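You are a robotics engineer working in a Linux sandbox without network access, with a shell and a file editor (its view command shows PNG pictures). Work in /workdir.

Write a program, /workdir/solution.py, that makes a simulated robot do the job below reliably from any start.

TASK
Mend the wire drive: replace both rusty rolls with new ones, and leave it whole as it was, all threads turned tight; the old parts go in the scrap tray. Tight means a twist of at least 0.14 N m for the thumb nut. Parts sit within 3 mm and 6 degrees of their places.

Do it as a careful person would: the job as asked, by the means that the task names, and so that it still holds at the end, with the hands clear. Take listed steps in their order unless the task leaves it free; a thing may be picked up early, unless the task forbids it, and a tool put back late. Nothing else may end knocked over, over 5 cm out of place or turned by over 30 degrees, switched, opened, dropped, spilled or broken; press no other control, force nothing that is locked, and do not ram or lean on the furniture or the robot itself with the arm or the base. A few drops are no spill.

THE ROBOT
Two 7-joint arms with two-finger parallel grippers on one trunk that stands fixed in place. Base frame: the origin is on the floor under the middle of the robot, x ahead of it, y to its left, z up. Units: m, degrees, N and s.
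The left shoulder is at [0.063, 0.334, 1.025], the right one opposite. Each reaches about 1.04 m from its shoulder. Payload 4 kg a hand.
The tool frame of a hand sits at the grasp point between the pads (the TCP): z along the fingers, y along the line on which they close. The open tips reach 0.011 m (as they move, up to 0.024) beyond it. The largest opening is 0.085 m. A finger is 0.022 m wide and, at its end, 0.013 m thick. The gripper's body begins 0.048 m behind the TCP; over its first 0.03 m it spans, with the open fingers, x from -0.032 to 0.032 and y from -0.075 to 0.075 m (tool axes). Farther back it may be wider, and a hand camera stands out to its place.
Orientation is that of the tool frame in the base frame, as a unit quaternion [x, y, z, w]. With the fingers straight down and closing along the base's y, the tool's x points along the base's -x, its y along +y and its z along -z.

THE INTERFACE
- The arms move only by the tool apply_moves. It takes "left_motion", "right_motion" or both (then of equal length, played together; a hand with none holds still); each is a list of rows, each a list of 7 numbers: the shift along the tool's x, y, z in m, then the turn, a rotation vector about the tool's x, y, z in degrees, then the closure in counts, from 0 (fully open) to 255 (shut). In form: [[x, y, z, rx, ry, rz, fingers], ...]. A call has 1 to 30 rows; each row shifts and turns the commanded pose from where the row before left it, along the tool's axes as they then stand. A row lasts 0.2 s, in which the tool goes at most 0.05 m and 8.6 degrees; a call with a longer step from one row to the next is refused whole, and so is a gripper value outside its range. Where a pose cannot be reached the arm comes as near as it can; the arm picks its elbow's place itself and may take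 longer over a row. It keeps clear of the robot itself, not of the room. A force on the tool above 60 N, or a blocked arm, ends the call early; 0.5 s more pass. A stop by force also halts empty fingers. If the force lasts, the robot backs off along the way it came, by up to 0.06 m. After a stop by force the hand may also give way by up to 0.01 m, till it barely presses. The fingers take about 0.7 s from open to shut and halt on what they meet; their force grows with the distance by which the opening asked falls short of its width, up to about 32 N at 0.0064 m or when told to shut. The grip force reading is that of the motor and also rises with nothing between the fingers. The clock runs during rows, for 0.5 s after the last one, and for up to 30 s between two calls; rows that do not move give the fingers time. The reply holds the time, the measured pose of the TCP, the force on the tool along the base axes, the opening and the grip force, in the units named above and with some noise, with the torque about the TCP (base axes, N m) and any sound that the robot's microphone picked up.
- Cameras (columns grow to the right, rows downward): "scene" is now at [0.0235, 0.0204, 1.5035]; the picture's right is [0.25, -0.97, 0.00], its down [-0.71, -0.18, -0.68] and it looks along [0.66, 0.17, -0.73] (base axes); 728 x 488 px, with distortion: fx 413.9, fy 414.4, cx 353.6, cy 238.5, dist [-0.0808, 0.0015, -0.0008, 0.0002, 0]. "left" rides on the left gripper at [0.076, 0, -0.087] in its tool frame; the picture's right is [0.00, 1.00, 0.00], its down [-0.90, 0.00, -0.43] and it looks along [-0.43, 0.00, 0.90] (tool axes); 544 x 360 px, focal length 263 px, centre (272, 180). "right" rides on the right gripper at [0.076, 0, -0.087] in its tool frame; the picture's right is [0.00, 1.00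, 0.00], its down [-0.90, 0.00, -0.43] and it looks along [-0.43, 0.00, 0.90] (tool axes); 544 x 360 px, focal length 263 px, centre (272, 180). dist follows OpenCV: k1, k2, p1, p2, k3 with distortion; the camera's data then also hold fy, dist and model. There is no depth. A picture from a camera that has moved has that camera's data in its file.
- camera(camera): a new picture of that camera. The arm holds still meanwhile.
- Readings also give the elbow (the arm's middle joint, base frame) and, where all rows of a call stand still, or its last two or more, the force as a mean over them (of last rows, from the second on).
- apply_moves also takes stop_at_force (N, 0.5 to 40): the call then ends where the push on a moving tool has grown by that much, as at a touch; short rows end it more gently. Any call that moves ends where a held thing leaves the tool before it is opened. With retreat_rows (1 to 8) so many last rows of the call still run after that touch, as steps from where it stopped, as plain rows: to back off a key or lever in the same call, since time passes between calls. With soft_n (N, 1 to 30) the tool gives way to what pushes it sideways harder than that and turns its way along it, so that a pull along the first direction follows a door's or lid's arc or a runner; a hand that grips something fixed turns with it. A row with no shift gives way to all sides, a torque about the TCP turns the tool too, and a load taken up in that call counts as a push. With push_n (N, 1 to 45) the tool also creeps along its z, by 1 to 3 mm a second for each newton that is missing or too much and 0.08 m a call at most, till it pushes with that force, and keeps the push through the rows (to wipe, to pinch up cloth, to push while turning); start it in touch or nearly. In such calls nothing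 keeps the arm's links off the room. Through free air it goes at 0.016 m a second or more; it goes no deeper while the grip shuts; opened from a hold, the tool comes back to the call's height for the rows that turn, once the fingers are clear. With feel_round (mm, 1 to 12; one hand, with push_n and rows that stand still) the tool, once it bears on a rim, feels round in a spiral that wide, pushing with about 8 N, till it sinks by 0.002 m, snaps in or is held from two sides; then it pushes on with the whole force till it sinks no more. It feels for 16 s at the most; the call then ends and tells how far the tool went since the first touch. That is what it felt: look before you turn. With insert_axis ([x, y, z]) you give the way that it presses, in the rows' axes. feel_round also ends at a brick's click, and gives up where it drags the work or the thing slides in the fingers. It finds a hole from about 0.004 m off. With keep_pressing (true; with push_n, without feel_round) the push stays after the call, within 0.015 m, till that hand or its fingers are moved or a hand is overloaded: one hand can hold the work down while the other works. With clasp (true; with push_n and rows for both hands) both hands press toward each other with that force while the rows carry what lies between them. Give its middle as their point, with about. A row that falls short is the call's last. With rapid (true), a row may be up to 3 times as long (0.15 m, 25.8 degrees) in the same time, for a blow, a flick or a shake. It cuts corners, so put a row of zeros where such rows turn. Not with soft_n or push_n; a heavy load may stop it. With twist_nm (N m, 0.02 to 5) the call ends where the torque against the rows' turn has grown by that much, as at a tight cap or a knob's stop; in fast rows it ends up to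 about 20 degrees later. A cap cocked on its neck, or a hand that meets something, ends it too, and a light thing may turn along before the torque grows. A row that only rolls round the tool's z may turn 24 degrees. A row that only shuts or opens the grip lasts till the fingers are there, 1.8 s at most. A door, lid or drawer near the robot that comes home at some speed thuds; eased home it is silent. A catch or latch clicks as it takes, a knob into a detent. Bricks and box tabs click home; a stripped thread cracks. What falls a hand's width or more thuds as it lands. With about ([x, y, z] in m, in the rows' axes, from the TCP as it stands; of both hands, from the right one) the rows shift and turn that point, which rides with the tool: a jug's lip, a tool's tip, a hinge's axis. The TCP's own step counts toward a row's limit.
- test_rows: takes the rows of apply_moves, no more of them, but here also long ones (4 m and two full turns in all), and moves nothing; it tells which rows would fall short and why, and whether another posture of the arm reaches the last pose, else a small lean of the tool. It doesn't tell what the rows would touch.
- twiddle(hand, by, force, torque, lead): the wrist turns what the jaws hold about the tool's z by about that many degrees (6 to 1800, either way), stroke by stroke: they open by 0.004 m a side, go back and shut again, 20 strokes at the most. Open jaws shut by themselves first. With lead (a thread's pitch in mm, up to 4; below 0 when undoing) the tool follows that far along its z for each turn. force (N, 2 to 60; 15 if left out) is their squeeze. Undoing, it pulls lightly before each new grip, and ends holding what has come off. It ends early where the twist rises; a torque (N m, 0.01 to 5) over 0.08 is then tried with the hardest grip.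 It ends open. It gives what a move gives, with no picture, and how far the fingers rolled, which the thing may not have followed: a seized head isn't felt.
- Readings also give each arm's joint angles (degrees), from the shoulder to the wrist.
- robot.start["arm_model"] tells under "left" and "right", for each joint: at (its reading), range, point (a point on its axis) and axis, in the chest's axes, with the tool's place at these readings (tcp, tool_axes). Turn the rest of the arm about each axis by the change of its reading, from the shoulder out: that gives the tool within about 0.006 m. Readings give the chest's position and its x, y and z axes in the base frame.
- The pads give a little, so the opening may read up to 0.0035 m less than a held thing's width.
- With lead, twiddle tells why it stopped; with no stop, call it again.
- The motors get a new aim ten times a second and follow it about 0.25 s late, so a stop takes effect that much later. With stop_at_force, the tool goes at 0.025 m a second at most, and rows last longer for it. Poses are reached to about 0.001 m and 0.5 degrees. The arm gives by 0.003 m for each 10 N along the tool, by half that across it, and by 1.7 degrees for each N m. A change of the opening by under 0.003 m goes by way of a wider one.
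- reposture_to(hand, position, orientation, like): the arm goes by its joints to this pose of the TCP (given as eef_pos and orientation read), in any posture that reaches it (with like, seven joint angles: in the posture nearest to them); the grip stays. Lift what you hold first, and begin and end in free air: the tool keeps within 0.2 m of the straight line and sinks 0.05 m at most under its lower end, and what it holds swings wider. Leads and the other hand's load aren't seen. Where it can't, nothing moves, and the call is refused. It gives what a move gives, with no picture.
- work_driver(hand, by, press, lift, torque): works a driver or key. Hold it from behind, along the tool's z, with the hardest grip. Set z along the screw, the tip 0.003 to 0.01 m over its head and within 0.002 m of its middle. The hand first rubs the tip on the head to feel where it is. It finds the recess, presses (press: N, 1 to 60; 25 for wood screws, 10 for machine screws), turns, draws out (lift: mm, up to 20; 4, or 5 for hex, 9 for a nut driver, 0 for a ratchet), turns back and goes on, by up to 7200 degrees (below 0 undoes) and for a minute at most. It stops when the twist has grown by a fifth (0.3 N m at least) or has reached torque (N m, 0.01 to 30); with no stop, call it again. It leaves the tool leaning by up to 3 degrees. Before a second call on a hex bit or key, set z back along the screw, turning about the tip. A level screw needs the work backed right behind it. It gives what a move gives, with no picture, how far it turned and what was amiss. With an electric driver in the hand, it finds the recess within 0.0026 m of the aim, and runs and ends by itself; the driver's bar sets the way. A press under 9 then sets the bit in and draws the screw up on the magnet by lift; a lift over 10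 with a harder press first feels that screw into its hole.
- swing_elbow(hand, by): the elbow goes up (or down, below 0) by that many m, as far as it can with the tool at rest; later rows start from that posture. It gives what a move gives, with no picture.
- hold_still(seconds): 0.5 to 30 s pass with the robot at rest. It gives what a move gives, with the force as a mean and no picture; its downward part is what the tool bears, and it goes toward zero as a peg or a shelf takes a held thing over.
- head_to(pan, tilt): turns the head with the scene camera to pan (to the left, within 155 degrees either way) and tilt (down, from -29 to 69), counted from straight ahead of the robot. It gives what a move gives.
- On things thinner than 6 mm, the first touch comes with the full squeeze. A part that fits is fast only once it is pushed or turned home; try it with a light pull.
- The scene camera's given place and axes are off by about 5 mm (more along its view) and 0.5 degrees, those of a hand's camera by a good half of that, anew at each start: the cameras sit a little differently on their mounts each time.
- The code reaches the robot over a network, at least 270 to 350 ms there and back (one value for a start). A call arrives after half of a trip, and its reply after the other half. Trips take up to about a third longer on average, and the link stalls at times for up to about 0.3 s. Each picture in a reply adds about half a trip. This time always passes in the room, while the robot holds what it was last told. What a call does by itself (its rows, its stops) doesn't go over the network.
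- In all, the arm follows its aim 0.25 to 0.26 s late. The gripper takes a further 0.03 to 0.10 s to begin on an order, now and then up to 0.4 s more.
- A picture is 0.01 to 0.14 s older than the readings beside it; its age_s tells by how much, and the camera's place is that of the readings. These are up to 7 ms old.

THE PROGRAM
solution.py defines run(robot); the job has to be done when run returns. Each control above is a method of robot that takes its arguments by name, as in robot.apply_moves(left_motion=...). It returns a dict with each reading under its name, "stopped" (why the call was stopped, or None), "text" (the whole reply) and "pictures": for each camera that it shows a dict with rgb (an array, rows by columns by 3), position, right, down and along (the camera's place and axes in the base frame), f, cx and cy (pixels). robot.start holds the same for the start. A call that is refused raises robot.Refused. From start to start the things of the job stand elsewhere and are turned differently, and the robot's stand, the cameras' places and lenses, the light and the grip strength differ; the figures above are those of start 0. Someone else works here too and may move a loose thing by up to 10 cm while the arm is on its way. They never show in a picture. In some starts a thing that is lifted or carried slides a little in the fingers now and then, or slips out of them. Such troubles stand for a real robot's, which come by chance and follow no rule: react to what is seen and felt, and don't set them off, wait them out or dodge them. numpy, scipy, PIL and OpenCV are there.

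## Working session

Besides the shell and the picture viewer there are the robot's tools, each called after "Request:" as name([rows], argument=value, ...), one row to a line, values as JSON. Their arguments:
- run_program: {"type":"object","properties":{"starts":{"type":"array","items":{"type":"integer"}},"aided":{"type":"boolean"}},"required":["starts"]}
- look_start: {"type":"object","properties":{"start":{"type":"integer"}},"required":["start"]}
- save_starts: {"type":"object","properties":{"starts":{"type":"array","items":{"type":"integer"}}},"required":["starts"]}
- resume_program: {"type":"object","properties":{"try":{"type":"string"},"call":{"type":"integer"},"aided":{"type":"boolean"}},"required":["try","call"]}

Start 0 reads:
time_s: 0.0
left_eef_pos: [0.503, 0.3278, 1.0205]
left_orientation: [0.0, 1.0, 0.0, 0.0]
left_force: [0.5, 0.2, -0.2]
left_ft_torque: [0.04, 0.01, -0.01]
left_grip_width: 0.0852
left_finger_force: 0.0
left_joint angles: [34.6, 24.6, 51.6, 88.4, -19.6, 76.5, -161.0]
left_elbow: [0.2157, 0.2334, 1.4028]
right_eef_pos: [0.3751, -0.0282, 1.0873]
right_orientation: [0.0, 1.0, 0.0, 0.0]
right_force: [0.4, 0.2, 0.7]
right_ft_torque: [0.0, -0.01, 0.02]
right_grip_width: 0.0852
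right_finger_force: 0.0
right_joint angles: [43.5, 17.1, -0.1, 78.5, 0.0, 84.4, 136.4]
right_elbow: [0.151, -0.2497, 1.4272]
chest position: [0.0002, -0.0, 1.0248]
chest axes: [[1.0, 0.0, 0.0], [0.0, 1.0, 0.0], [0.0, 0.0, 1.0]]
head pan, tilt: [14.4, 47.0]
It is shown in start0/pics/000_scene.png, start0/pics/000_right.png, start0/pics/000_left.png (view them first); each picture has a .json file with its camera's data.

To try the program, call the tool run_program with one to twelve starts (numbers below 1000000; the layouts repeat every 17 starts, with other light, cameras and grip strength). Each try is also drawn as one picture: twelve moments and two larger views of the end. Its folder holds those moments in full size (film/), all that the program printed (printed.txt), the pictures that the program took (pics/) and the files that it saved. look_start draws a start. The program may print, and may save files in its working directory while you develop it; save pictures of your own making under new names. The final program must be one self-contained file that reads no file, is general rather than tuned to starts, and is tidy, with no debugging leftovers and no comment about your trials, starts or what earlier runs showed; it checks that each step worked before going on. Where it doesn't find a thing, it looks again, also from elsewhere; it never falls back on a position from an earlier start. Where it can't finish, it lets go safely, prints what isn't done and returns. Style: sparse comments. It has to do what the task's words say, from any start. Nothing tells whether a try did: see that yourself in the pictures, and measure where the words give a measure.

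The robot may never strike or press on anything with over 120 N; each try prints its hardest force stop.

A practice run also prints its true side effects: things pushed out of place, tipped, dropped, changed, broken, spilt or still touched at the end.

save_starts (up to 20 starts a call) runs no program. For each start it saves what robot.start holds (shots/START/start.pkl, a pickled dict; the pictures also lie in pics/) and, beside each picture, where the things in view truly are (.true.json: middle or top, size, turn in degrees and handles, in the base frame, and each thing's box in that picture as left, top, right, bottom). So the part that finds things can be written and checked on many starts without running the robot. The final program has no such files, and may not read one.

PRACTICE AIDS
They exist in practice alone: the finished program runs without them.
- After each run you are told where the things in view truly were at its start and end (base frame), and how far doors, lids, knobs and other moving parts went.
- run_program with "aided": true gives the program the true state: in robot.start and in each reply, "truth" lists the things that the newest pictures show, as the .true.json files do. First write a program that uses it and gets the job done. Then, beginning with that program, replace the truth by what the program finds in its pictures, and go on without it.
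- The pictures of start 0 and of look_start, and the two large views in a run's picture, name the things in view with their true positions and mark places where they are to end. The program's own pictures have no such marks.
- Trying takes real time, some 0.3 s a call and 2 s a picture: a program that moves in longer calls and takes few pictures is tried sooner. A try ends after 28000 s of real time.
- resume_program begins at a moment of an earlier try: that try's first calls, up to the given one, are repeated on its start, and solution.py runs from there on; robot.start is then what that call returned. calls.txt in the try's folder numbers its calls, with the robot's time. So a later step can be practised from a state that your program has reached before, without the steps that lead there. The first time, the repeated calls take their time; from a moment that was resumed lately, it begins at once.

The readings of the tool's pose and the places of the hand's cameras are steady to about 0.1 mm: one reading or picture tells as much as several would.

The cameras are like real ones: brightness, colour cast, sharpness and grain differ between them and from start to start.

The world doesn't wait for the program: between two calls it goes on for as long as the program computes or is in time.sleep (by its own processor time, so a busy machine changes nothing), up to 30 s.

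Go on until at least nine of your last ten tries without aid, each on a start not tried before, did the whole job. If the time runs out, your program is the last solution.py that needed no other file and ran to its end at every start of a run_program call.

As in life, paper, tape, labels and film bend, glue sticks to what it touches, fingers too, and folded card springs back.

```bash
cd /workdir; ls -laR . | head -50; cat start0/pics/*.json; nproc; free -g; python3 -V; pip list 2>/dev/null | head -50
```

```text
.:
total 16
drwxr-xr-x  4 agent agent 4096 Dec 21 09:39 .
drwxr-xr-x 22 root  root  4096 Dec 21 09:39 ..
drwxr-xr-x  2 agent agent 4096 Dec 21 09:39 pics
drwxr-xr-x  3 agent agent 4096 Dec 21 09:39 start0

./pics:
total 8
drwxr-xr-x 2 agent agent 4096 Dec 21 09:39 .
drwxr-xr-x 4 agent agent 4096 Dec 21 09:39 ..

./start0:
total 12
drwxr-xr-x 3 agent agent 4096 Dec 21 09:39 .
drwxr-xr-x 4 agent agent 4096 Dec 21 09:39 ..
drwxr-xr-x 2 agent agent 4096 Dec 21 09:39 pics

./start0/pics:
total 916
drwxr-xr-x 2 agent agent   4096 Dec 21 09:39 .
drwxr-xr-x 3 agent agent   4096 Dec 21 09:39 ..
-rw-r--r-- 1 agent agent    192 Jan  1  1970 000_left.json
-rw-r--r-- 1 agent agent 229239 Jan  1  1970 000_left.png
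-rw-r--r-- 1 agent agent    193 Jan  1  1970 000_right.json
-rw-r--r-- 1 agent agent 238329 Jan  1  1970 000_right.png
-rw-r--r-- 1 agent agent    276 Jan  1  1970 000_scene.json
-rw-r--r-- 1 agent agent 443301 Jan  1  1970 000_scene.png
{"position": [0.4263, 0.328, 1.1076], "right": [-0.0013, 1.0, -0.0006], "down": [0.9024, 0.0015, 0.4308], "along": [0.4308, 0.0, -0.9024], "f": 262.6, "cx": 272.0, "cy": 180.0, "age_s": 0.012}{"position": [0.2986, -0.0289, 1.1749], "right": [-0.0007, 1.0, 0.0], "down": [0.9027, 0.0007, 0.4304], "along": [0.4304, 0.0003, -0.9027], "f": 262.6, "cx": 272.0, "cy": 180.0, "age_s": 0.041}{"position": [0.0235, 0.0204, 1.5035], "right": [0.2479, -0.9688, 0.0], "down": [-0.7085, -0.1813, -0.682], "along": [0.6607, 0.1691, -0.7314], "f": 413.9, "cx": 353.6, "cy": 238.5, "fy": 414.4, "dist": [-0.0808, 0.0015, -0.0008, 0.0002, 0], "model": "radial", "age_s": 0.045}2
               total        used        free      shared  buff/cache   available
Mem:               3           0           3           0           0           3
Swap:              0           0           0
Python 3.13.15
```

View /workdir/start0/pics/000_scene.png

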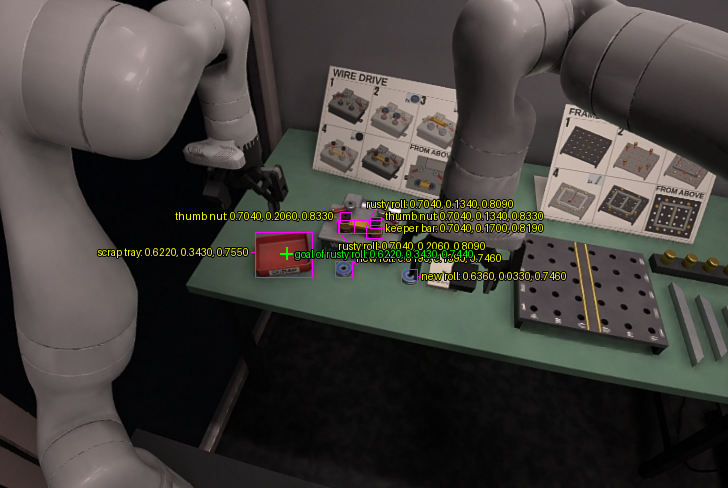

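View /workdir/start0/pics/000_right.png

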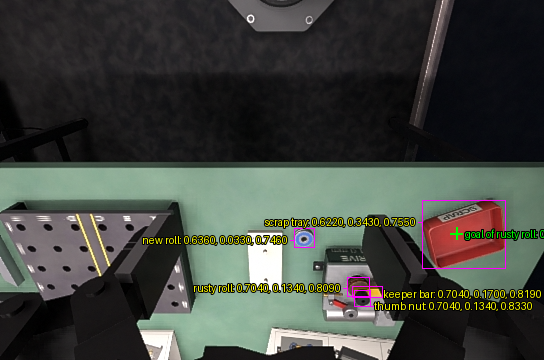

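View /workdir/start0/pics/000_left.png

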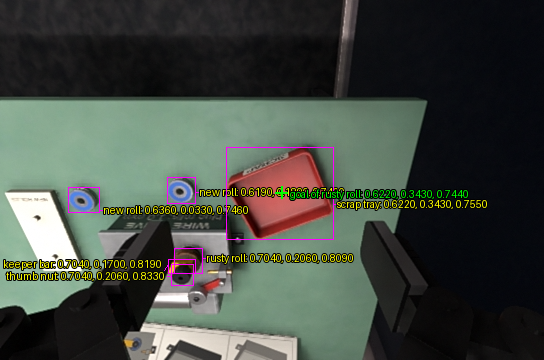

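Request:
save_starts(starts=[0,1,2,3,4,5,6,7,8,9,10,11,12,13,14,15,16])

```text
shots/0: start.pkl, pics/000_scene.true.json, pics/000_right.true.json, pics/000_left.true.json
shots/1: start.pkl, pics/000_scene.true.json, pics/000_right.true.json, pics/000_left.true.json
shots/2: start.pkl, pics/000_scene.true.json, pics/000_right.true.json, pics/000_left.true.json
shots/3: start.pkl, pics/000_scene.true.json, pics/000_right.true.json, pics/000_left.true.json
shots/4: start.pkl, pics/000_scene.true.json, pics/000_right.true.json, pics/000_left.true.json
shots/5: start.pkl, pics/000_scene.true.json, pics/000_right.true.json, pics/000_left.true.json
shots/6: start.pkl, pics/000_scene.true.json, pics/000_right.true.json, pics/000_left.true.json
shots/7: start.pkl, pics/000_scene.true.json, pics/000_right.true.json, pics/000_left.true.json
shots/8: start.pkl, pics/000_scene.true.json, pics/000_right.true.json, pics/000_left.true.json
shots/9: start.pkl, pics/000_scene.true.json, pics/000_right.true.json, pics/000_left.true.json
shots/10: start.pkl, pics/000_scene.true.json, pics/000_right.true.json, pics/000_left.true.json
shots/11: start.pkl, pics/000_scene.true.json, pics/000_right.true.json, pics/000_left.true.json
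shots/12: start.pkl, pics/000_scene.true.json, pics/000_right.true.json, pics/000_left.true.json
shots/13: start.pkl, pics/000_scene.true.json, pics/000_right.true.json, pics/000_left.true.json
shots/14: start.pkl, pics/000_scene.true.json, pics/000_right.true.json, pics/000_left.true.json
shots/15: start.pkl, pics/000_scene.true.json, pics/000_right.true.json, pics/000_left.true.json
shots/16: start.pkl, pics/000_scene.true.json, pics/000_right.true.json, pics/000_left.true.json
```

```bash
cd /workdir; python3 -c "
import numpy, scipy, cv2, PIL; print(numpy.__version__, scipy.__version__, cv2.__version__, PIL.__version__)"; python3 -c "import matplotlib; print(matplotlib.__version__)"; ls -R shots | head -40
```

```text
2.3.5 1.16.1 4.12.0 12.3.0
shots:
0
1
10
11
12
13
14
15
16
2
3
4
5
6
7
8
9

shots/0:
pics
start.pkl

shots/0/pics:
000_left.json
000_left.png
000_left.true.json
000_right.json
000_right.png
000_right.true.json
000_scene.json
000_scene.png
000_scene.true.json

shots/1:
pics
start.pkl

shots/1/pics:
000_left.jsonTraceback (most recent call last):
  File "<string>", line 1, in <module>
    import matplotlib; print(matplotlib.__version__)
    ^^^^^^^^^^^^^^^^^
ModuleNotFoundError: No module named 'matplotlib'
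```

```bash
cd /workdir; cat shots/0/pics/000_scene.true.json; echo; cat shots/0/pics/000_left.true.json; echo; python3 -c "
import pickle
s=pickle.load(open('shots/0/start.pkl','rb'))
for k,v in s.items():
    if k=='pictures':
        for c,p in v.items(): print(c,{a:(b if a!='rgb' else b.shape) for a,b in p.items()})
    else: print(k,':',v)
"
```

```text
{"time_s": 0.0, "things": [{"name": "new roll", "centre": [0.636, 0.033, 0.746], "size": [0.04, 0.04, 0.012], "yaw": -52.0, "tilt": 0, "foot_top_z": [0.74, 0.752], "box": [401, 269, 417, 285]}, {"name": "new roll", "centre": [0.619, 0.189, 0.746], "size": [0.04, 0.04, 0.012], "yaw": -20.0, "tilt": 0, "foot_top_z": [0.74, 0.752], "box": [335, 261, 352, 277]}, {"name": "keeper bar", "centre": [0.704, 0.17, 0.819], "size": [0.096, 0.02, 0.008], "yaw": -90.0, "tilt": 0, "foot_top_z": [0.815, 0.823], "box": [339, 220, 381, 233]}, {"name": "thumb nut", "centre": [0.704, 0.206, 0.833], "size": [0.026, 0.026, 0.018], "yaw": -90.0, "tilt": 0, "foot_top_z": [0.824, 0.842], "box": [340, 212, 351, 223]}, {"name": "thumb nut", "centre": [0.704, 0.134, 0.833], "size": [0.026, 0.026, 0.018], "yaw": -90.0, "tilt": 0, "foot_top_z": [0.824, 0.842], "box": [370, 217, 381, 228]}, {"name": "rusty roll", "centre": [0.704, 0.206, 0.809], "size": [0.04, 0.04, 0.012], "yaw": -90.0, "tilt": 0, "foot_top_z": [0.803, 0.815], "box": [338, 220, 354, 233]}, {"name": "rusty roll", "centre": [0.704, 0.134, 0.809], "size": [0.04, 0.04, 0.012], "yaw": -90.0, "tilt": 0, "foot_top_z": [0.803, 0.815], "box": [366, 225, 383, 238]}, {"name": "scrap", "top": [0.622, 0.343, 0.744], "size": [0.124, 0.104], "yaw": -66.0}, {"name": "scrap tray", "centre": [0.622, 0.343, 0.755], "size": [0.13, 0.11, 0.03], "yaw": -66.0, "tilt": 0, "foot_top_z": [0.74, 0.77], "box":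 [255, 232, 312, 277]}]}
{"time_s": 0.0, "things": [{"name": "new roll", "centre": [0.636, 0.033, 0.746], "size": [0.04, 0.04, 0.012], "yaw": -52.0, "tilt": 0, "foot_top_z": [0.74, 0.752], "box": [68, 187, 99, 212]}, {"name": "new roll", "centre": [0.619, 0.189, 0.746], "size": [0.04, 0.04, 0.012], "yaw": -20.0, "tilt": 0, "foot_top_z": [0.74, 0.752], "box": [167, 177, 195, 203]}, {"name": "keeper bar", "centre": [0.704, 0.17, 0.819], "size": [0.096, 0.02, 0.008], "yaw": -90.0, "tilt": 0, "foot_top_z": [0.815, 0.823], "box": [168, 259, 195, 273]}, {"name": "thumb nut", "centre": [0.704, 0.206, 0.833], "size": [0.026, 0.026, 0.018], "yaw": -90.0, "tilt": 0, "foot_top_z": [0.824, 0.842], "box": [171, 264, 193, 285]}, {"name": "thumb nut", "centre": [0.704, 0.134, 0.833], "size": [0.026, 0.026, 0.018], "yaw": -90.0, "tilt": 0, "foot_top_z": [0.824, 0.842]}, {"name": "rusty roll", "centre": [0.704, 0.206, 0.809], "size": [0.04, 0.04, 0.012], "yaw": -90.0, "tilt": 0, "foot_top_z": [0.803, 0.815], "box": [174, 248, 202, 273]}, {"name": "rusty roll", "centre": [0.704, 0.134, 0.809], "size": [0.04, 0.04, 0.012], "yaw": -90.0, "tilt": 0, "foot_top_z": [0.803, 0.815]}, {"name": "scrap", "top": [0.622, 0.343, 0.744], "size": [0.124, 0.104], "yaw": -66.0}, {"name": "scrap tray", "centre": [0.622, 0.343, 0.755], "size": [0.13, 0.11, 0.03], "yaw": -66.0, "tilt": 0, "foot_top_z": [0.74, 0.77], "box": [226, 147, 333, 239]}]}
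stopped : None
text : time_s: 0.0
left_eef_pos: [0.503, 0.3278, 1.0205]
left_orientation: [0.0, 1.0, 0.0, 0.0]
left_force: [0.5, 0.2, -0.2]
left_ft_torque: [0.04, 0.01, -0.01]
left_grip_width: 0.0852
left_finger_force: 0.0
left_joint angles: [34.6, 24.6, 51.6, 88.4, -19.6, 76.5, -161.0]
left_elbow: [0.2157, 0.2334, 1.4028]
right_eef_pos: [0.3751, -0.0282, 1.0873]
right_orientation: [0.0, 1.0, 0.0, 0.0]
right_force: [0.4, 0.2, 0.7]
right_ft_torque: [0.0, -0.01, 0.02]
right_grip_width: 0.0852
right_finger_force: 0.0
right_joint angles: [43.5, 17.1, -0.1, 78.5, 0.0, 84.4, 136.4]
right_elbow: [0.151, -0.2497, 1.4272]
chest position: [0.0002, -0.0, 1.0248]
chest axes: [[1.0, 0.0, 0.0], [0.0, 1.0, 0.0], [0.0, 0.0, 1.0]]
head pan, tilt: [14.4, 47.0]
time_s : 0.0
left_eef_pos : [0.503, 0.3278, 1.0205]
left_orientation : [0.0, 1.0, 0.0, 0.0]
left_force : [0.5, 0.2, -0.2]
left_ft_torque : [0.04, 0.01, -0.01]
left_grip_width : 0.0852
left_finger_force : 0.0
left_joint angles : [34.6, 24.6, 51.6, 88.4, -19.6, 76.5, -161.0]
left_elbow : [0.2157, 0.2334, 1.4028]
right_eef_pos : [0.3751, -0.0282, 1.0873]
right_orientation : [0.0, 1.0, 0.0, 0.0]
right_force : [0.4, 0.2, 0.7]
right_ft_torque : [0.0, -0.01, 0.02]
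right_grip_width : 0.0852
right_finger_force : 0.0
right_joint angles : [43.5, 17.1, -0.1, 78.5, 0.0, 84.4, 136.4]
right_elbow : [0.151, -0.2497, 1.4272]
chest position : [0.0002, -0.0, 1.0248]
chest axes : [[1.0, 0.0, 0.0], [0.0, 1.0, 0.0], [0.0, 0.0, 1.0]]
head pan, tilt : [14.4, 47.0]
scene {'position': array([0.0235, 0.0204, 1.5035]), 'right': array([ 0.2479, -0.9688,  0.    ]), 'down': array([-0.7085, -0.1813, -0.682 ]), 'along': array([ 0.6607,  0.1691, -0.7314]), 'f': 413.9, 'cx': 353.6, 'cy': 238.5, 'fy': 414.4, 'dist': array([-0.0808,  0.0015, -0.0008,  0.0002,  0.    ]), 'model': 'radial', 'age_s': 0.045, 'rgb': (488, 728, 3)}
right {'position': array([ 0.2986, -0.0289,  1.1749]), 'right': array([-7.e-04,  1.e+00,  0.e+00]), 'down': array([9.027e-01, 7.000e-04, 4.304e-01]), 'along': array([ 4.304e-01,  3.000e-04, -9.027e-01]), 'f': 262.6, 'cx': 272.0, 'cy': 180.0, 'age_s': 0.041, 'rgb': (360, 544, 3)}
left {'position': array([0.4263, 0.328 , 1.1076]), 'right': array([-1.3e-03,  1.0e+00, -6.0e-04]), 'down': array([0.9024, 0.0015, 0.4308]), 'along': array([ 0.4308,  0.    , -0.9024]), 'f': 262.6, 'cx': 272.0, 'cy': 180.0, 'age_s': 0.012, 'rgb': (360, 544, 3)}
arm_model : {'left': {'at': [34.64, 24.59, 51.59, 88.42, -19.62, 76.47, -160.99], 'range': [[-175.0, 175.0], [-126.0, 126.0], [-175.0, 175.0], [2.0, 145.0], [-175.0, 175.0], [-117.0, 117.0], [-175.0, 175.0]], 'point': [[0.06, 0.33, -0.1284], [0.0631, 0.3344, 0.0], [0.1387, 0.2899, 0.1913], [0.2122, 0.2343, 0.3805], [0.4053, 0.2945, 0.3298], [0.5027, 0.328, 0.3051], [0.5029, 0.3278, 0.1376]], 'axis': [[0.0, 0.0, -1.0], [0.5684, 0.8228, 0.0], [0.3424, -0.2365, 0.9093], [-0.2332, 0.9161, 0.3261], [0.9192, 0.3171, -0.2334], [-0.3261, 0.9453, -0.0003], [0.0007, -0.0001, -1.0]], 'slides': [False, False, False, False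, False, False, False], 'tcp': [0.503, 0.3278, -0.0044], 'tool_axes': [[-1.0, -0.0004, -0.0007], [-0.0004, 1.0, -0.0001], [0.0007, -0.0001, -1.0]]}, 'right': {'at': [43.55, 17.06, -0.06, 78.49, 0.01, 84.44, 136.4], 'range': [[-175.0, 175.0], [-126.0, 126.0], [-175.0, 175.0], [2.0, 145.0], [-175.0, 175.0], [-117.0, 117.0], [-175.0, 175.0]], 'point': [[0.06, -0.33, -0.1284], [0.0637, -0.3339, 0.0], [0.1128, -0.296, 0.2011], [0.1532, -0.2489, 0.4022], [0.299, -0.1012, 0.3821], [0.3752, -0.0283, 0.3718], [0.3751, -0.0282, 0.2044]], 'axis': [[0.0, 0.0, 1.0], [-0.6889, 0.7248, 0.0], [-0.2127, -0.2021, -0.956], [-0.6896, 0.7242, 0.0003], [-0.7208, -0.6864, 0.0967], [-0.6896, 0.7242, 0.0001], [-0.0001, -0.0002, 1.0]], 'slides': [False, False, False, False, False, False, False], 'tcp': [0.3751, -0.0282, 0.0623], 'tool_axes': [[-1.0, 0.0001, -0.0001], [0.0001, 1.0, 0.0002], [0.0001, 0.0002, -1.0]]}}
```

```bash
cd /workdir; mkdir -p tmp; python3 -c "
import cv2,numpy as np
for g in range(0,17,6):
    ims=[cv2.imread(f'shots/{i}/pics/000_scene.png') for i in range(g,min(g+6,17))]
    while len(ims)<6: ims.append(np.zeros_like(ims[0]))
    ims=[cv2.resize(i,(728,488)) for i in ims]
    cv2.imwrite(f'tmp/m{g}.png',np.vstack([np.hstack(ims[k:k+2]) for k in (0,2,4)]))
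"
```

```text
(no output)
```

View /workdir/tmp/m0.png

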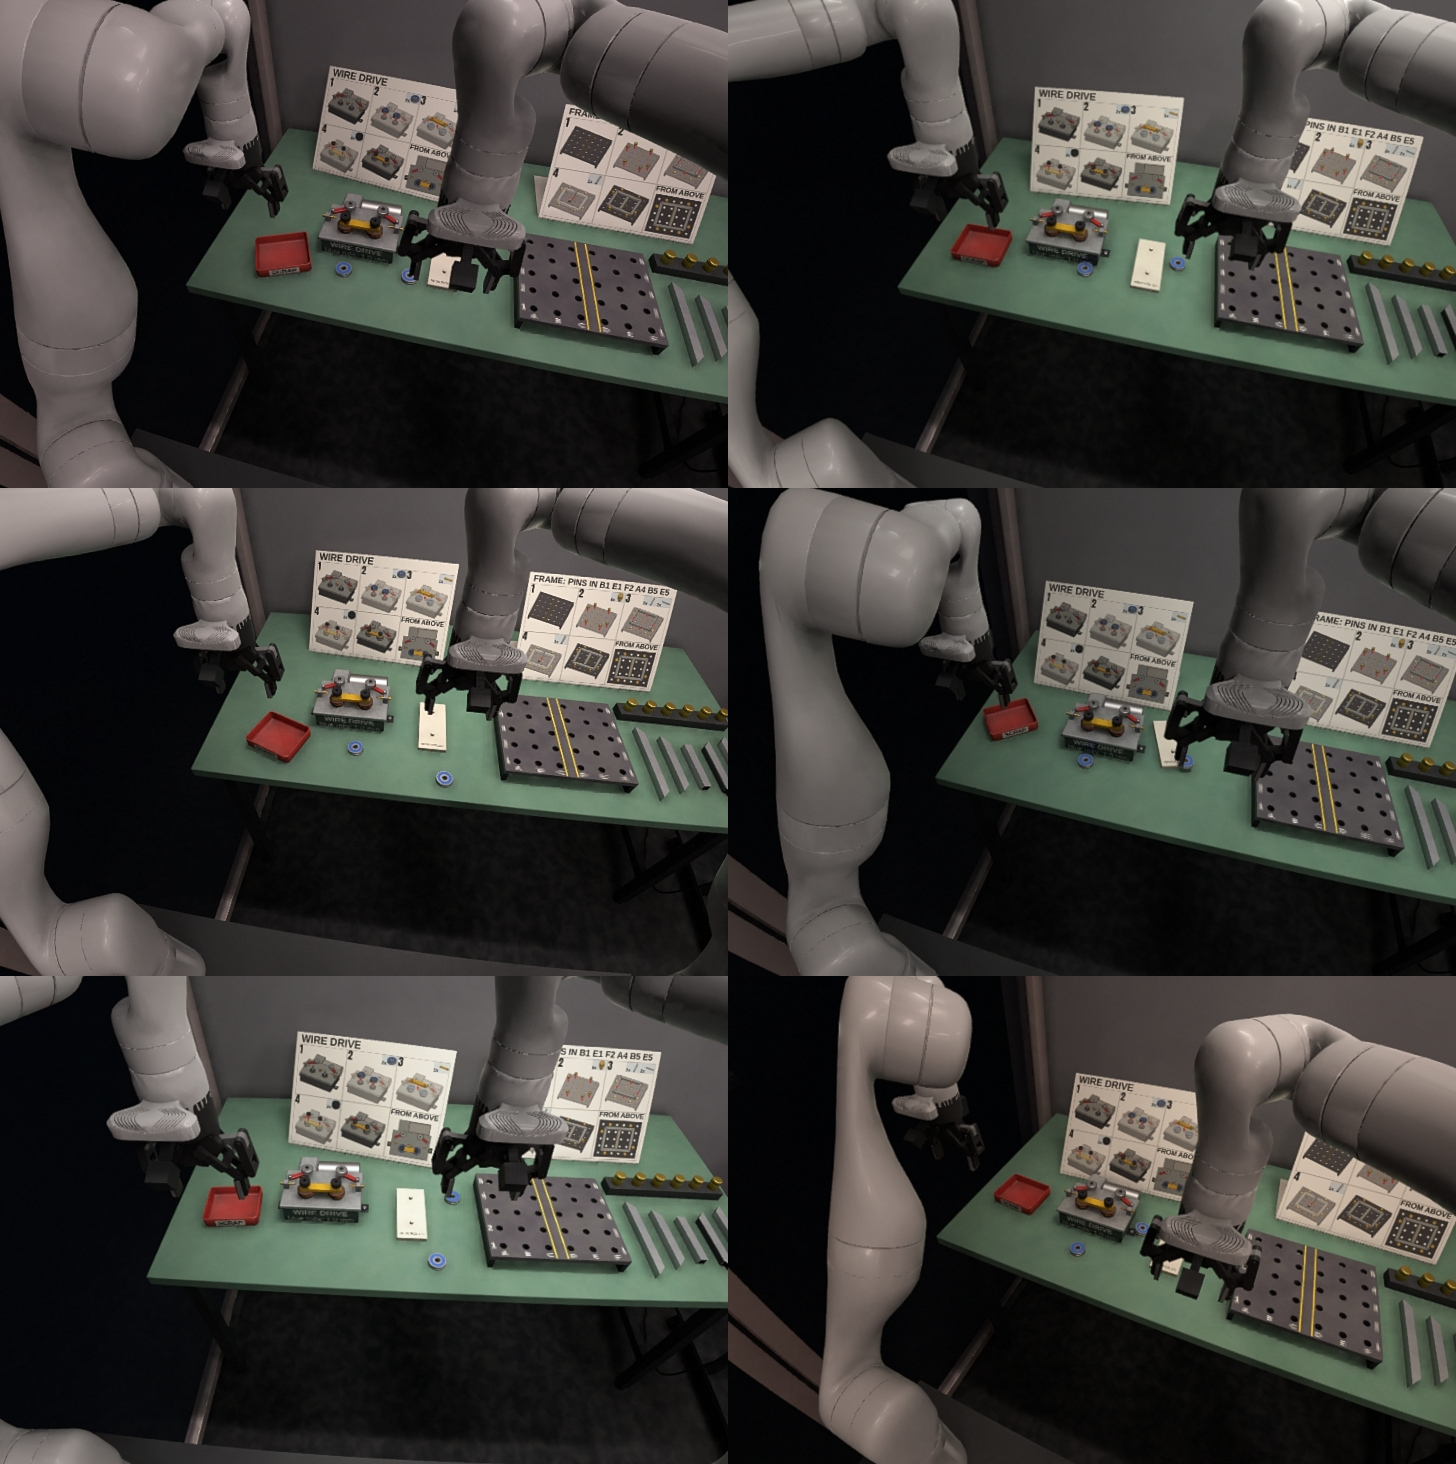

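```bash
cd /workdir; python3 -c "
import json,pickle
for i in range(17):
    s=pickle.load(open(f'shots/{i}/start.pkl','rb'))
    d={}
    for c in ('scene','left','right'):
        for t in json.load(open(f'shots/{i}/pics/000_{c}.true.json'))['things']:
            d[(t['name'],tuple(t.get('centre',t.get('top'))))]=t
    print(i,'L',s['left_eef_pos'],'R',s['right_eef_pos'],s['head pan, tilt'],s['chest position'], s['left_orientation'],s['right_orientation'])
    for k,t in d.items():
        if k[0] not in('scrap',): print('    ',k[0],k[1],t['size'],t['yaw'])
" | head -170
```

```text
0 L [0.503, 0.3278, 1.0205] R [0.3751, -0.0282, 1.0873] [14.4, 47.0] [0.0002, -0.0, 1.0248] [0.0, 1.0, 0.0, 0.0] [0.0, 1.0, 0.0, 0.0]
     new roll (0.636, 0.033, 0.746) [0.04, 0.04, 0.012] -52.0
     new roll (0.619, 0.189, 0.746) [0.04, 0.04, 0.012] -20.0
     keeper bar (0.704, 0.17, 0.819) [0.096, 0.02, 0.008] -90.0
     thumb nut (0.704, 0.206, 0.833) [0.026, 0.026, 0.018] -90.0
     thumb nut (0.704, 0.134, 0.833) [0.026, 0.026, 0.018] -90.0
     rusty roll (0.704, 0.206, 0.809) [0.04, 0.04, 0.012] -90.0
     rusty roll (0.704, 0.134, 0.809) [0.04, 0.04, 0.012] -90.0
     scrap tray (0.622, 0.343, 0.755) [0.13, 0.11, 0.03] -66.0
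1 L [0.4458, 0.3113, 1.0659] R [0.451, -0.0892, 1.0748] [13.6, 45.9] [0.0, -0.0001, 1.0249] [-0.001, 1.0, 0.0, 0.001] [0.0, 1.0, 0.0, 0.0]
     new roll (0.719, -0.066, 0.746) [0.04, 0.04, 0.012] -51.0
     new roll (0.646, 0.157, 0.746) [0.04, 0.04, 0.012] 108.0
     keeper bar (0.704, 0.22, 0.819) [0.096, 0.02, 0.008] -90.0
     thumb nut (0.704, 0.256, 0.833) [0.026, 0.026, 0.018] -90.0
     thumb nut (0.704, 0.184, 0.833) [0.026, 0.026, 0.018] -90.0
     rusty roll (0.704, 0.256, 0.809) [0.04, 0.04, 0.012] -90.0
     rusty roll (0.704, 0.184, 0.809) [0.04, 0.04, 0.012] -90.0
     scrap tray (0.655, 0.433, 0.755) [0.13, 0.11, 0.03] -89.0
     roll board (0.701, 0.005, 0.75) [0.07, 0.16, 0.02] -90.0
2 L [0.472, 0.2692, 1.0505] R [0.45, -0.0945, 1.0713] [8.7, 48.9] [0.0, 0.0, 1.0249] [0.0, 1.0, 0.0, 0.0] [0.0, 1.0, 0.0, 0.0]
     new roll (0.538, -0.125, 0.746) [0.04, 0.04, 0.012] 42.0
     new roll (0.602, 0.095, 0.746) [0.04, 0.04, 0.012] -124.0
     keeper bar (0.704, 0.12, 0.819) [0.096, 0.02, 0.008] -90.0
     thumb nut (0.704, 0.156, 0.833) [0.026, 0.026, 0.018] -90.0
     thumb nut (0.704, 0.084, 0.833) [0.026, 0.026, 0.018] -90.0
     rusty roll (0.704, 0.156, 0.809) [0.04, 0.04, 0.012] -90.0
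     rusty roll (0.704, 0.084, 0.809) [0.04, 0.04, 0.012] -90.0
     scrap tray (0.605, 0.293, 0.755) [0.13, 0.11, 0.03] -111.0
     roll board (0.701, -0.095, 0.75) [0.07, 0.16, 0.02] -90.0
3 L [0.5114, 0.3629, 1.0197] R [0.372, -0.0562, 1.1273] [16.4, 45.4] [0.0, -0.0001, 1.0249] [0.0, 1.0, 0.0, 0.0] [0.0, 1.0, 0.0, 0.0]
     new roll (0.689, -0.046, 0.758) [0.04, 0.04, 0.012] -39.0
     new roll (0.634, 0.194, 0.746) [0.04, 0.04, 0.012] -13.0
     keeper bar (0.704, 0.17, 0.819) [0.096, 0.02, 0.008] -90.0
     thumb nut (0.704, 0.206, 0.833) [0.026, 0.026, 0.018] -90.0
     thumb nut (0.704, 0.134, 0.833) [0.026, 0.026, 0.018] -90.0
     rusty roll (0.704, 0.206, 0.809) [0.04, 0.04, 0.012] -90.0
     rusty roll (0.704, 0.134, 0.809) [0.04, 0.04, 0.012] -90.0
     scrap tray (0.714, 0.432, 0.755) [0.13, 0.11, 0.03] -52.0
4 L [0.4029, 0.2208, 1.1119] R [0.4347, -0.1498, 1.0994] [3.4, 48.4] [-0.0001, 0.0001, 1.0247] [0.0, 1.0, 0.0, 0.0] [0.0, 1.0, 0.001, 0.001]
     new roll (0.76, -0.201, 0.746) [0.04, 0.04, 0.012] 166.0
     new roll (0.562, -0.149, 0.746) [0.04, 0.04, 0.012] 30.0
     keeper bar (0.704, 0.12, 0.819) [0.096, 0.02, 0.008] -90.0
     thumb nut (0.704, 0.156, 0.833) [0.026, 0.026, 0.018] -90.0
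     thumb nut (0.704, 0.084, 0.833) [0.026, 0.026, 0.018] -90.0
     rusty roll (0.704, 0.156, 0.809) [0.04, 0.04, 0.012] -90.0
     rusty roll (0.704, 0.084, 0.809) [0.04, 0.04, 0.012] -90.0
     roll board (0.701, -0.095, 0.75) [0.07, 0.16, 0.02] -90.0
5 L [0.5073, 0.5556, 1.021] R [0.3744, 0.0376, 1.0578] [25.1, 45.0] [0.0001, -0.0001, 1.0247] [0.0, 1.0, 0.0, 0.0] [0.0, 1.0, 0.0, 0.0]
     new roll (0.732, 0.195, 0.748) [0.04, 0.04, 0.012] -160.0
     new roll (0.6, 0.323, 0.746) [0.04, 0.04, 0.012] 141.0
     keeper bar (0.704, 0.32, 0.819) [0.096, 0.02, 0.008] -90.0
     thumb nut (0.704, 0.356, 0.833) [0.026, 0.026, 0.018] -90.0
     thumb nut (0.704, 0.284, 0.833) [0.026, 0.026, 0.018] -90.0
     rusty roll (0.704, 0.356, 0.809) [0.04, 0.04, 0.012] -90.0
     rusty roll (0.704, 0.284, 0.809) [0.04, 0.04, 0.012] -90.0
     scrap tray (0.715, 0.554, 0.755) [0.13, 0.11, 0.03] -95.0
6 L [0.4829, 0.2486, 1.032] R [0.4482, -0.1024, 1.0549] [5.8, 48.7] [0.0001, 0.0001, 1.0247] [0.0, 1.0, 0.0, 0.0] [0.0, 1.0, 0.0, 0.0]
     new roll (0.547, -0.088, 0.746) [0.04, 0.04, 0.012] -66.0
     new roll (0.598, 0.07, 0.746) [0.04, 0.04, 0.012] -12.0
     keeper bar (0.704, 0.12, 0.819) [0.096, 0.02, 0.008] -90.0
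     thumb nut (0.704, 0.156, 0.833) [0.026, 0.026, 0.018] -90.0
     thumb nut (0.704, 0.084, 0.833) [0.026, 0.026, 0.018] -90.0
     rusty roll (0.704, 0.156, 0.809) [0.04, 0.04, 0.012] -90.0
     rusty roll (0.704, 0.084, 0.809) [0.04, 0.04, 0.012] -90.0
     scrap tray (0.727, 0.339, 0.755) [0.13, 0.11, 0.03] -58.0
     roll board (0.701, -0.095, 0.75) [0.07, 0.16, 0.02] -90.0
7 L [0.5035, 0.4187, 1.0616] R [0.4483, -0.1017, 1.0674] [15.9, 50.7] [-0.0001, -0.0001, 1.0248] [0.0, 1.0, 0.0, 0.0] [0.0, 1.0, 0.0, 0.0]
     new roll (0.569, 0.097, 0.746) [0.04, 0.04, 0.012] -32.0
     new roll (0.645, 0.044, 0.746) [0.04, 0.04, 0.012] -86.0
     keeper bar (0.704, 0.17, 0.819) [0.096, 0.02, 0.008] -90.0
     thumb nut (0.704, 0.206, 0.833) [0.026, 0.026, 0.018] -90.0
     thumb nut (0.704, 0.134, 0.833) [0.026, 0.026, 0.018] -90.0
     rusty roll (0.704, 0.206, 0.809) [0.04, 0.04, 0.012] -90.0
     rusty roll (0.704, 0.134, 0.809) [0.04, 0.04, 0.012] -90.0
     scrap tray (0.712, 0.414, 0.755) [0.13, 0.11, 0.03] -111.0
     roll board (0.701, -0.045, 0.75) [0.07, 0.16, 0.02] -90.0
8 L [0.5265, 0.3524, 1.035] R [0.4446, -0.1176, 1.1056] [18.7, 52.4] [0.0, -0.0001, 1.0248] [0.0, 1.0, 0.0, 0.0] [0.0, 1.0, 0.0, 0.0]
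     new roll (0.673, -0.133, 0.758) [0.04, 0.04, 0.012] -174.0
     new roll (0.603, 0.06, 0.746) [0.04, 0.04, 0.012] 39.0
     keeper bar (0.704, 0.12, 0.819) [0.096, 0.02, 0.008] -90.0
     thumb nut (0.704, 0.156, 0.833) [0.026, 0.026, 0.018] -90.0
     thumb nut (0.704, 0.084, 0.833) [0.026, 0.026, 0.018] -90.0
     rusty roll (0.704, 0.156, 0.809) [0.04, 0.04, 0.012] -90.0
     rusty roll (0.704, 0.084, 0.809) [0.04, 0.04, 0.012] -90.0
     scrap tray (0.619, 0.268, 0.755) [0.13, 0.11, 0.03] -105.0
     roll board (0.658, -0.11, 0.75) [0.07, 0.16, 0.02] -89.0
9 L [0.3761, -0.007, 1.0336] R [0.3865, -0.4938, 1.1087] [-34.2, 43.4] [-0.0001, -0.0, 1.025] [-0.001, 1.0, 0.0, 0.0] [0.0, 1.0, 0.0, 0.0]
     new roll (0.391, -0.626, 0.758) [0.04, 0.04, 0.012] 177.0
     new roll (0.596, -0.345, 0.746) [0.04, 0.04, 0.012] -46.0
     keeper bar (0.654, -0.483, 0.819) [0.096, 0.02, 0.008] -135.0
     thumb nut (0.679, -0.458, 0.833) [0.026, 0.026, 0.018] -135.0
     thumb nut (0.628, -0.509, 0.833) [0.026, 0.026, 0.018] -135.0
     rusty roll (0.679, -0.458, 0.809) [0.04, 0.04, 0.012] -135.0
     rusty roll (0.628, -0.509, 0.809) [0.04, 0.04, 0.012] -135.0
     roll board (0.465, -0.655, 0.75) [0.07, 0.16, 0.02] -127.0
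10 L [0.3751, -0.0315, 1.0397] R [0.4205, -0.5137, 1.1277] [-36.4, 37.1] [0.0002, -0.0001, 1.0248] [0.0, 1.0, 0.0, 0.0] [-0.001, 1.0, 0.0, 0.001]
     new roll (0.398, -0.48, 0.746) [0.04, 0.04, 0.012] 64.0
     new roll (0.292, -0.709, 0.746) [0.04, 0.04, 0.012] -35.0
     keeper bar (0.548, -0.519, 0.819) [0.096, 0.02, 0.008] -135.0
     thumb nut (0.573, -0.493, 0.833) [0.026, 0.026, 0.018] -135.0
     thumb nut (0.522, -0.544, 0.833) [0.026, 0.026, 0.018] -135.0
     rusty roll (0.573, -0.493, 0.809) [0.04, 0.04, 0.012] -135.0
     rusty roll (0.522, -0.544, 0.809) [0.04, 0.04, 0.012] -135.0
     roll board (0.393, -0.669, 0.75) [0.07, 0.16, 0.02] -135.0
11 L [0.42, 0.1877, 1.0991] R [0.4288, -0.1659, 1.117] [13.8, 47.8] [0.0001, -0.0, 1.0248] [0.0, 1.0, 0.0, 0.0] [0.0, 1.0, 0.0, 0.0]
     new roll (0.642, 0.029, 0.746) [0.04, 0.04, 0.012] 147.0
     new roll (0.632, -0.056, 0.746) [0.04, 0.04, 0.012] 158.0
     keeper bar (0.704, 0.07, 0.819) [0.096, 0.02, 0.008] -90.0
     thumb nut (0.704, 0.106, 0.833) [0.026, 0.026, 0.018] -90.0
     thumb nut (0.704, 0.034, 0.833) [0.026, 0.026, 0.018] -90.0
     rusty roll (0.704, 0.106, 0.809) [0.04, 0.04, 0.012] -90.0
     rusty roll (0.704, 0.034, 0.809) [0.04, 0.04, 0.012] -90.0
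12 L [0.4947, 0.3853, 1.0462] R [0.4405, -0.1309, 1.0556] [18.9, 53.4] [-0.0001, -0.0001, 1.0246] [0.0, 1.0, 0.0, 0.001] [0.0, 1.0, 0.0, 0.0]
     new roll (0.594, -0.041, 0.752) [0.04, 0.04, 0.012] 44.0
     new roll (0.572, 0.144, 0.746) [0.04, 0.04, 0.012] 107.0
     keeper bar (0.704, 0.12, 0.819) [0.096, 0.02, 0.008] -90.0
     thumb nut (0.704, 0.156, 0.833) [0.026, 0.026, 0.018] -90.0
     thumb nut (0.704, 0.084, 0.833) [0.026, 0.026, 0.018] -90.0
     rusty roll (0.704, 0.156, 0.809) [0.04, 0.04, 0.012] -90.0
     rusty roll (0.704, 0.084, 0.809) [0.04, 0.04, 0.012] -90.0
     roll board (0.613, -0.111, 0.75) [0.07, 0.16, 0.02] -119.0
     scrap tray (0.747, 0.351, 0.755) [0.13, 0.11, 0.03] -69.0
13 L [0.5407, -0.0531, 1.084] R [0.3719, -0.5346, 1.1102] [-41.2, 42.4] [0.0001, 0.0, 1.0249] [0.0, 1.0, 0.0, 0.0] [0.0, 1.0, 0.0, 0.0]
     new roll (0.405, -0.401, 0.746) [0.04, 0.04, 0.012] 23.0
     new roll (0.391, -0.671, 0.756) [0.04, 0.04, 0.012] 16.0
     keeper bar (0.512, -0.483, 0.819) [0.096, 0.02, 0.008] -135.0
     thumb nut (0.538, -0.458, 0.833) [0.026, 0.026, 0.018] -135.0
     thumb nut (0.487, -0.509, 0.833) [0.026, 0.026, 0.018] -135.0
     rusty roll (0.538, -0.458, 0.809) [0.04, 0.04, 0.012] -135.0
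     rusty roll (0.487, -0.509, 0.809) [0.04, 0.04, 0.012] -135.0
     roll board (0.387, -0.618, 0.75) [0.07, 0.16, 0.02] -128.0
     scrap tray (0.591, -0.263, 0.755) [0.13, 0.11, 0.03] -137.0
14 L [0.422, 0.3427, 1.1242] R [0.4498, -0.0951, 1.1053] [11.8, 48.4] [-0.0, 0.0001, 1.0249] [0.0, 1.0, 0.0, 0.001] [0.0, 1.0, 0.0, 0.0]
     new roll (0.598, 0.105, 0.746) [0.04, 0.04, 0.012] -109.0
     new roll (0.562, -0.055, 0.746) [0.04, 0.04, 0.012] 102.0
     keeper bar (0.704, 0.17, 0.819) [0.096, 0.02, 0.008] -90.0
     thumb nut (0.704, 0.206, 0.833) [0.026, 0.026, 0.018] -90.0
     thumb nut (0.704, 0.134, 0.833) [0.026, 0.026, 0.018] -90.0
     rusty roll (0.704, 0.206, 0.809) [0.04, 0.04, 0.012] -90.0
     rusty roll (0.704, 0.134, 0.809) [0.04, 0.04, 0.012] -90.0
     roll board (0.701, -0.045, 0.75) [0.07, 0.16, 0.02] -90.0
     scrap tray (0.665, 0.357, 0.755) [0.13, 0.11, 0.03] -70.0
15 L [0.4974, 0.3817, 1.0701] R [0.4463, -0.1112, 1.0873] [3.5, 47.8] [0.0, 0.0002, 1.0248] [0.0, 1.0, 0.0, 0.0] [0.001, 1.0, 0.0, 0.001]
     new roll (0.619, 0.134, 0.746) [0.04, 0.04, 0.012] 164.0
     new roll (0.728, -0.17, 0.746) [0.04, 0.04, 0.012] -57.0
     keeper bar (0.704, 0.12, 0.819) [0.096, 0.02, 0.008] -90.0
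     thumb nut (0.704, 0.156, 0.833) [0.026, 0.026, 0.018] -90.0
     thumb nut (0.704, 0.084, 0.833) [0.026, 0.026, 0.018] -90.0
     rusty roll (0.704, 0.156, 0.809) [0.04, 0.04, 0.012] -90.0
     rusty roll (0.704, 0.084, 0.809) [0.04, 0.04, 0.012] -90.0
     scrap tray (0.753, 0.353, 0.755) [0.13, 0.11, 0.03] -115.0
     roll board (0.701, -0.095, 0.75) [0.07, 0.16, 0.02] -90.0
16 L [0.3741, -0.0401, 0.9976] R [0.4223, -0.4669, 1.1173] [-23.1, 45.7] [0.0, -0.0, 1.0246] [0.0, 1.0, 0.0, 0.0] [0.0, 1.0, 0.0, 0.001]
     new roll (0.744, -0.267, 0.75) [0.04, 0.04, 0.012] -39.0
     new roll (0.567, -0.498, 0.758) [0.04, 0.04, 0.012] -57.0
     keeper bar (0.653, -0.342, 0.819) [0.096, 0.02, 0.008] -135.0
     thumb nut (0.679, -0.317, 0.833) [0.026, 0.026, 0.018] -135.0
     thumb nut (0.628, -0.368, 0.833) [0.026, 0.026, 0.018] -135.0
     rusty roll (0.679, -0.317, 0.809) [0.04, 0.04, 0.012] -135.0
     rusty roll (0.628, -0.368, 0.809) [0.04, 0.04, 0.012] -135.0
     roll board (0.51, -0.455, 0.75) [0.07, 0.16, 0.02] -149.0
```

View /workdir/tmp/m12.png

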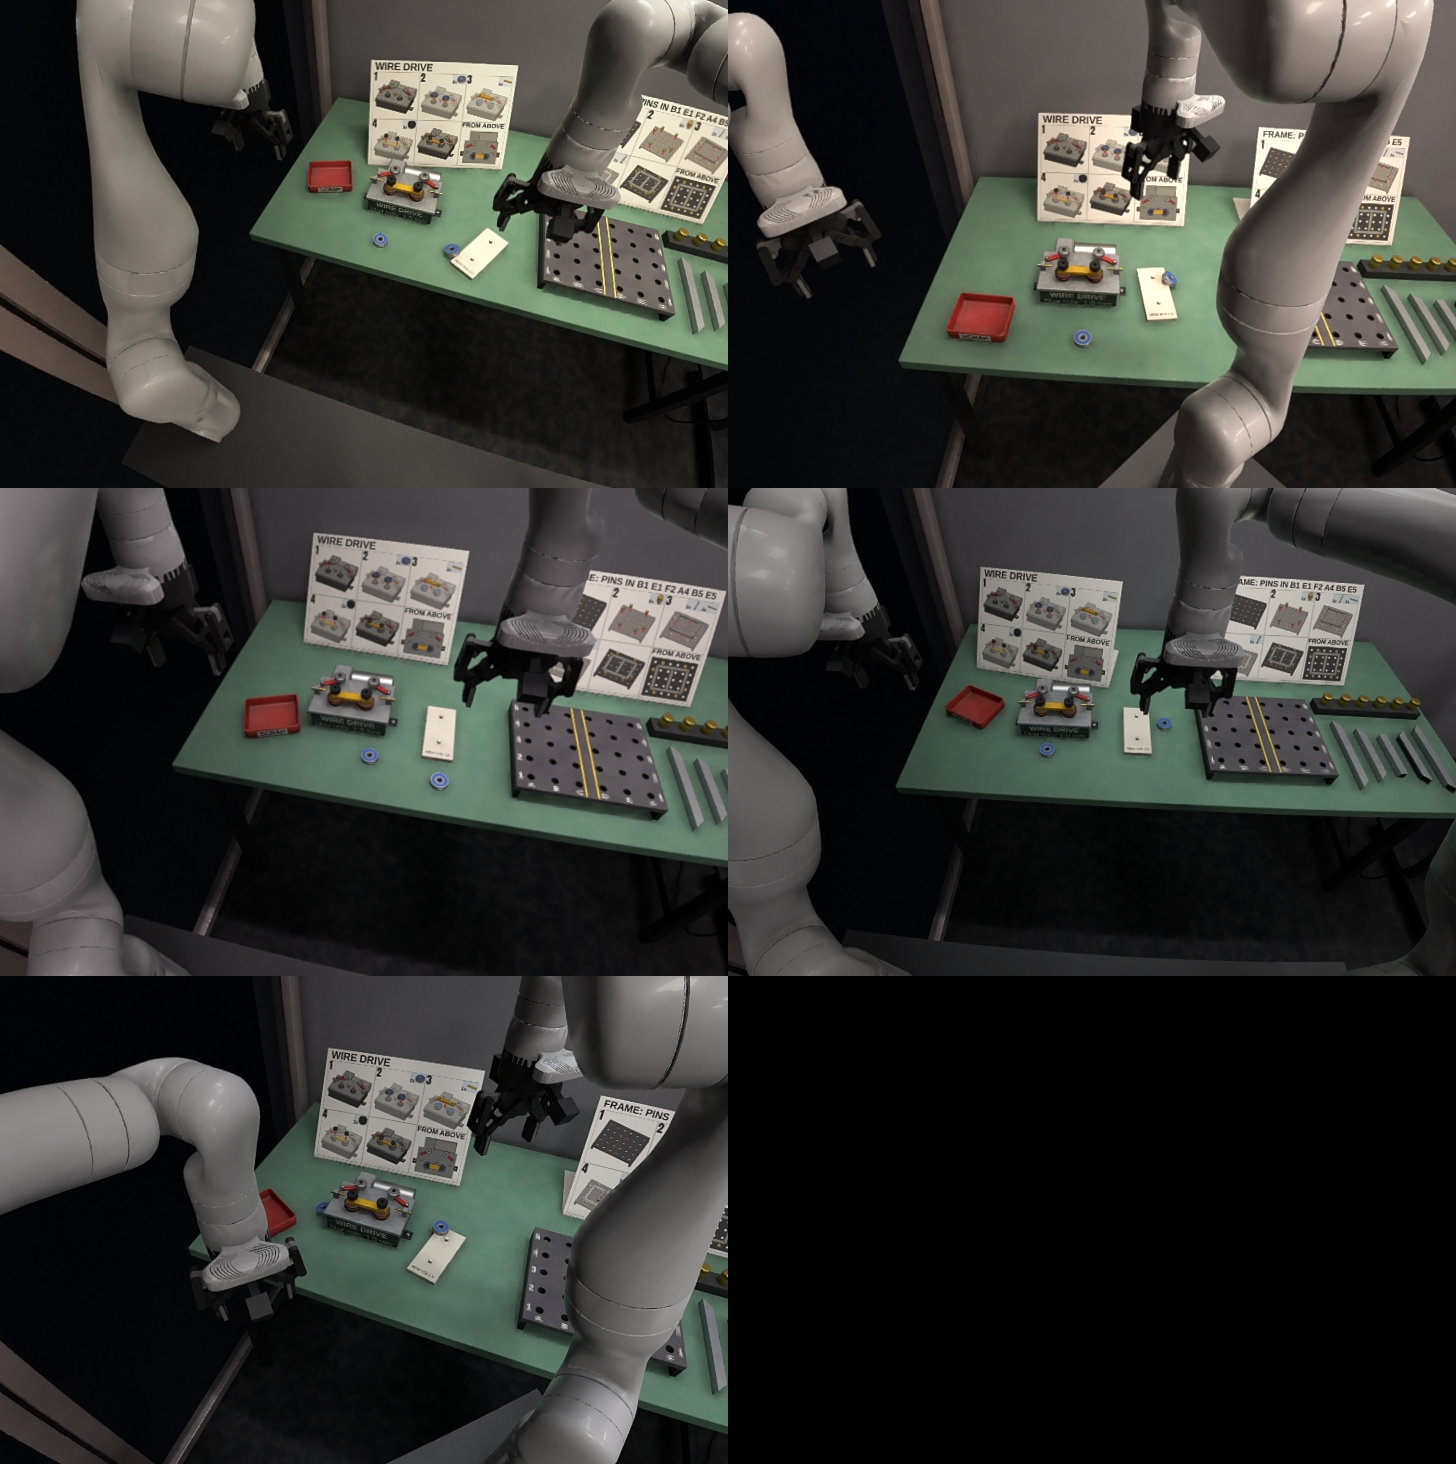

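```bash
cd /workdir; python3 -c "
import cv2,numpy as np
a=cv2.imread('shots/4/pics/000_scene.png')[40:320,190:480]
cv2.imwrite('tmp/z.png',cv2.resize(a,None,fx=4,fy=4,interpolation=cv2.INTER_CUBIC))
"
```

```text
(no output)
```

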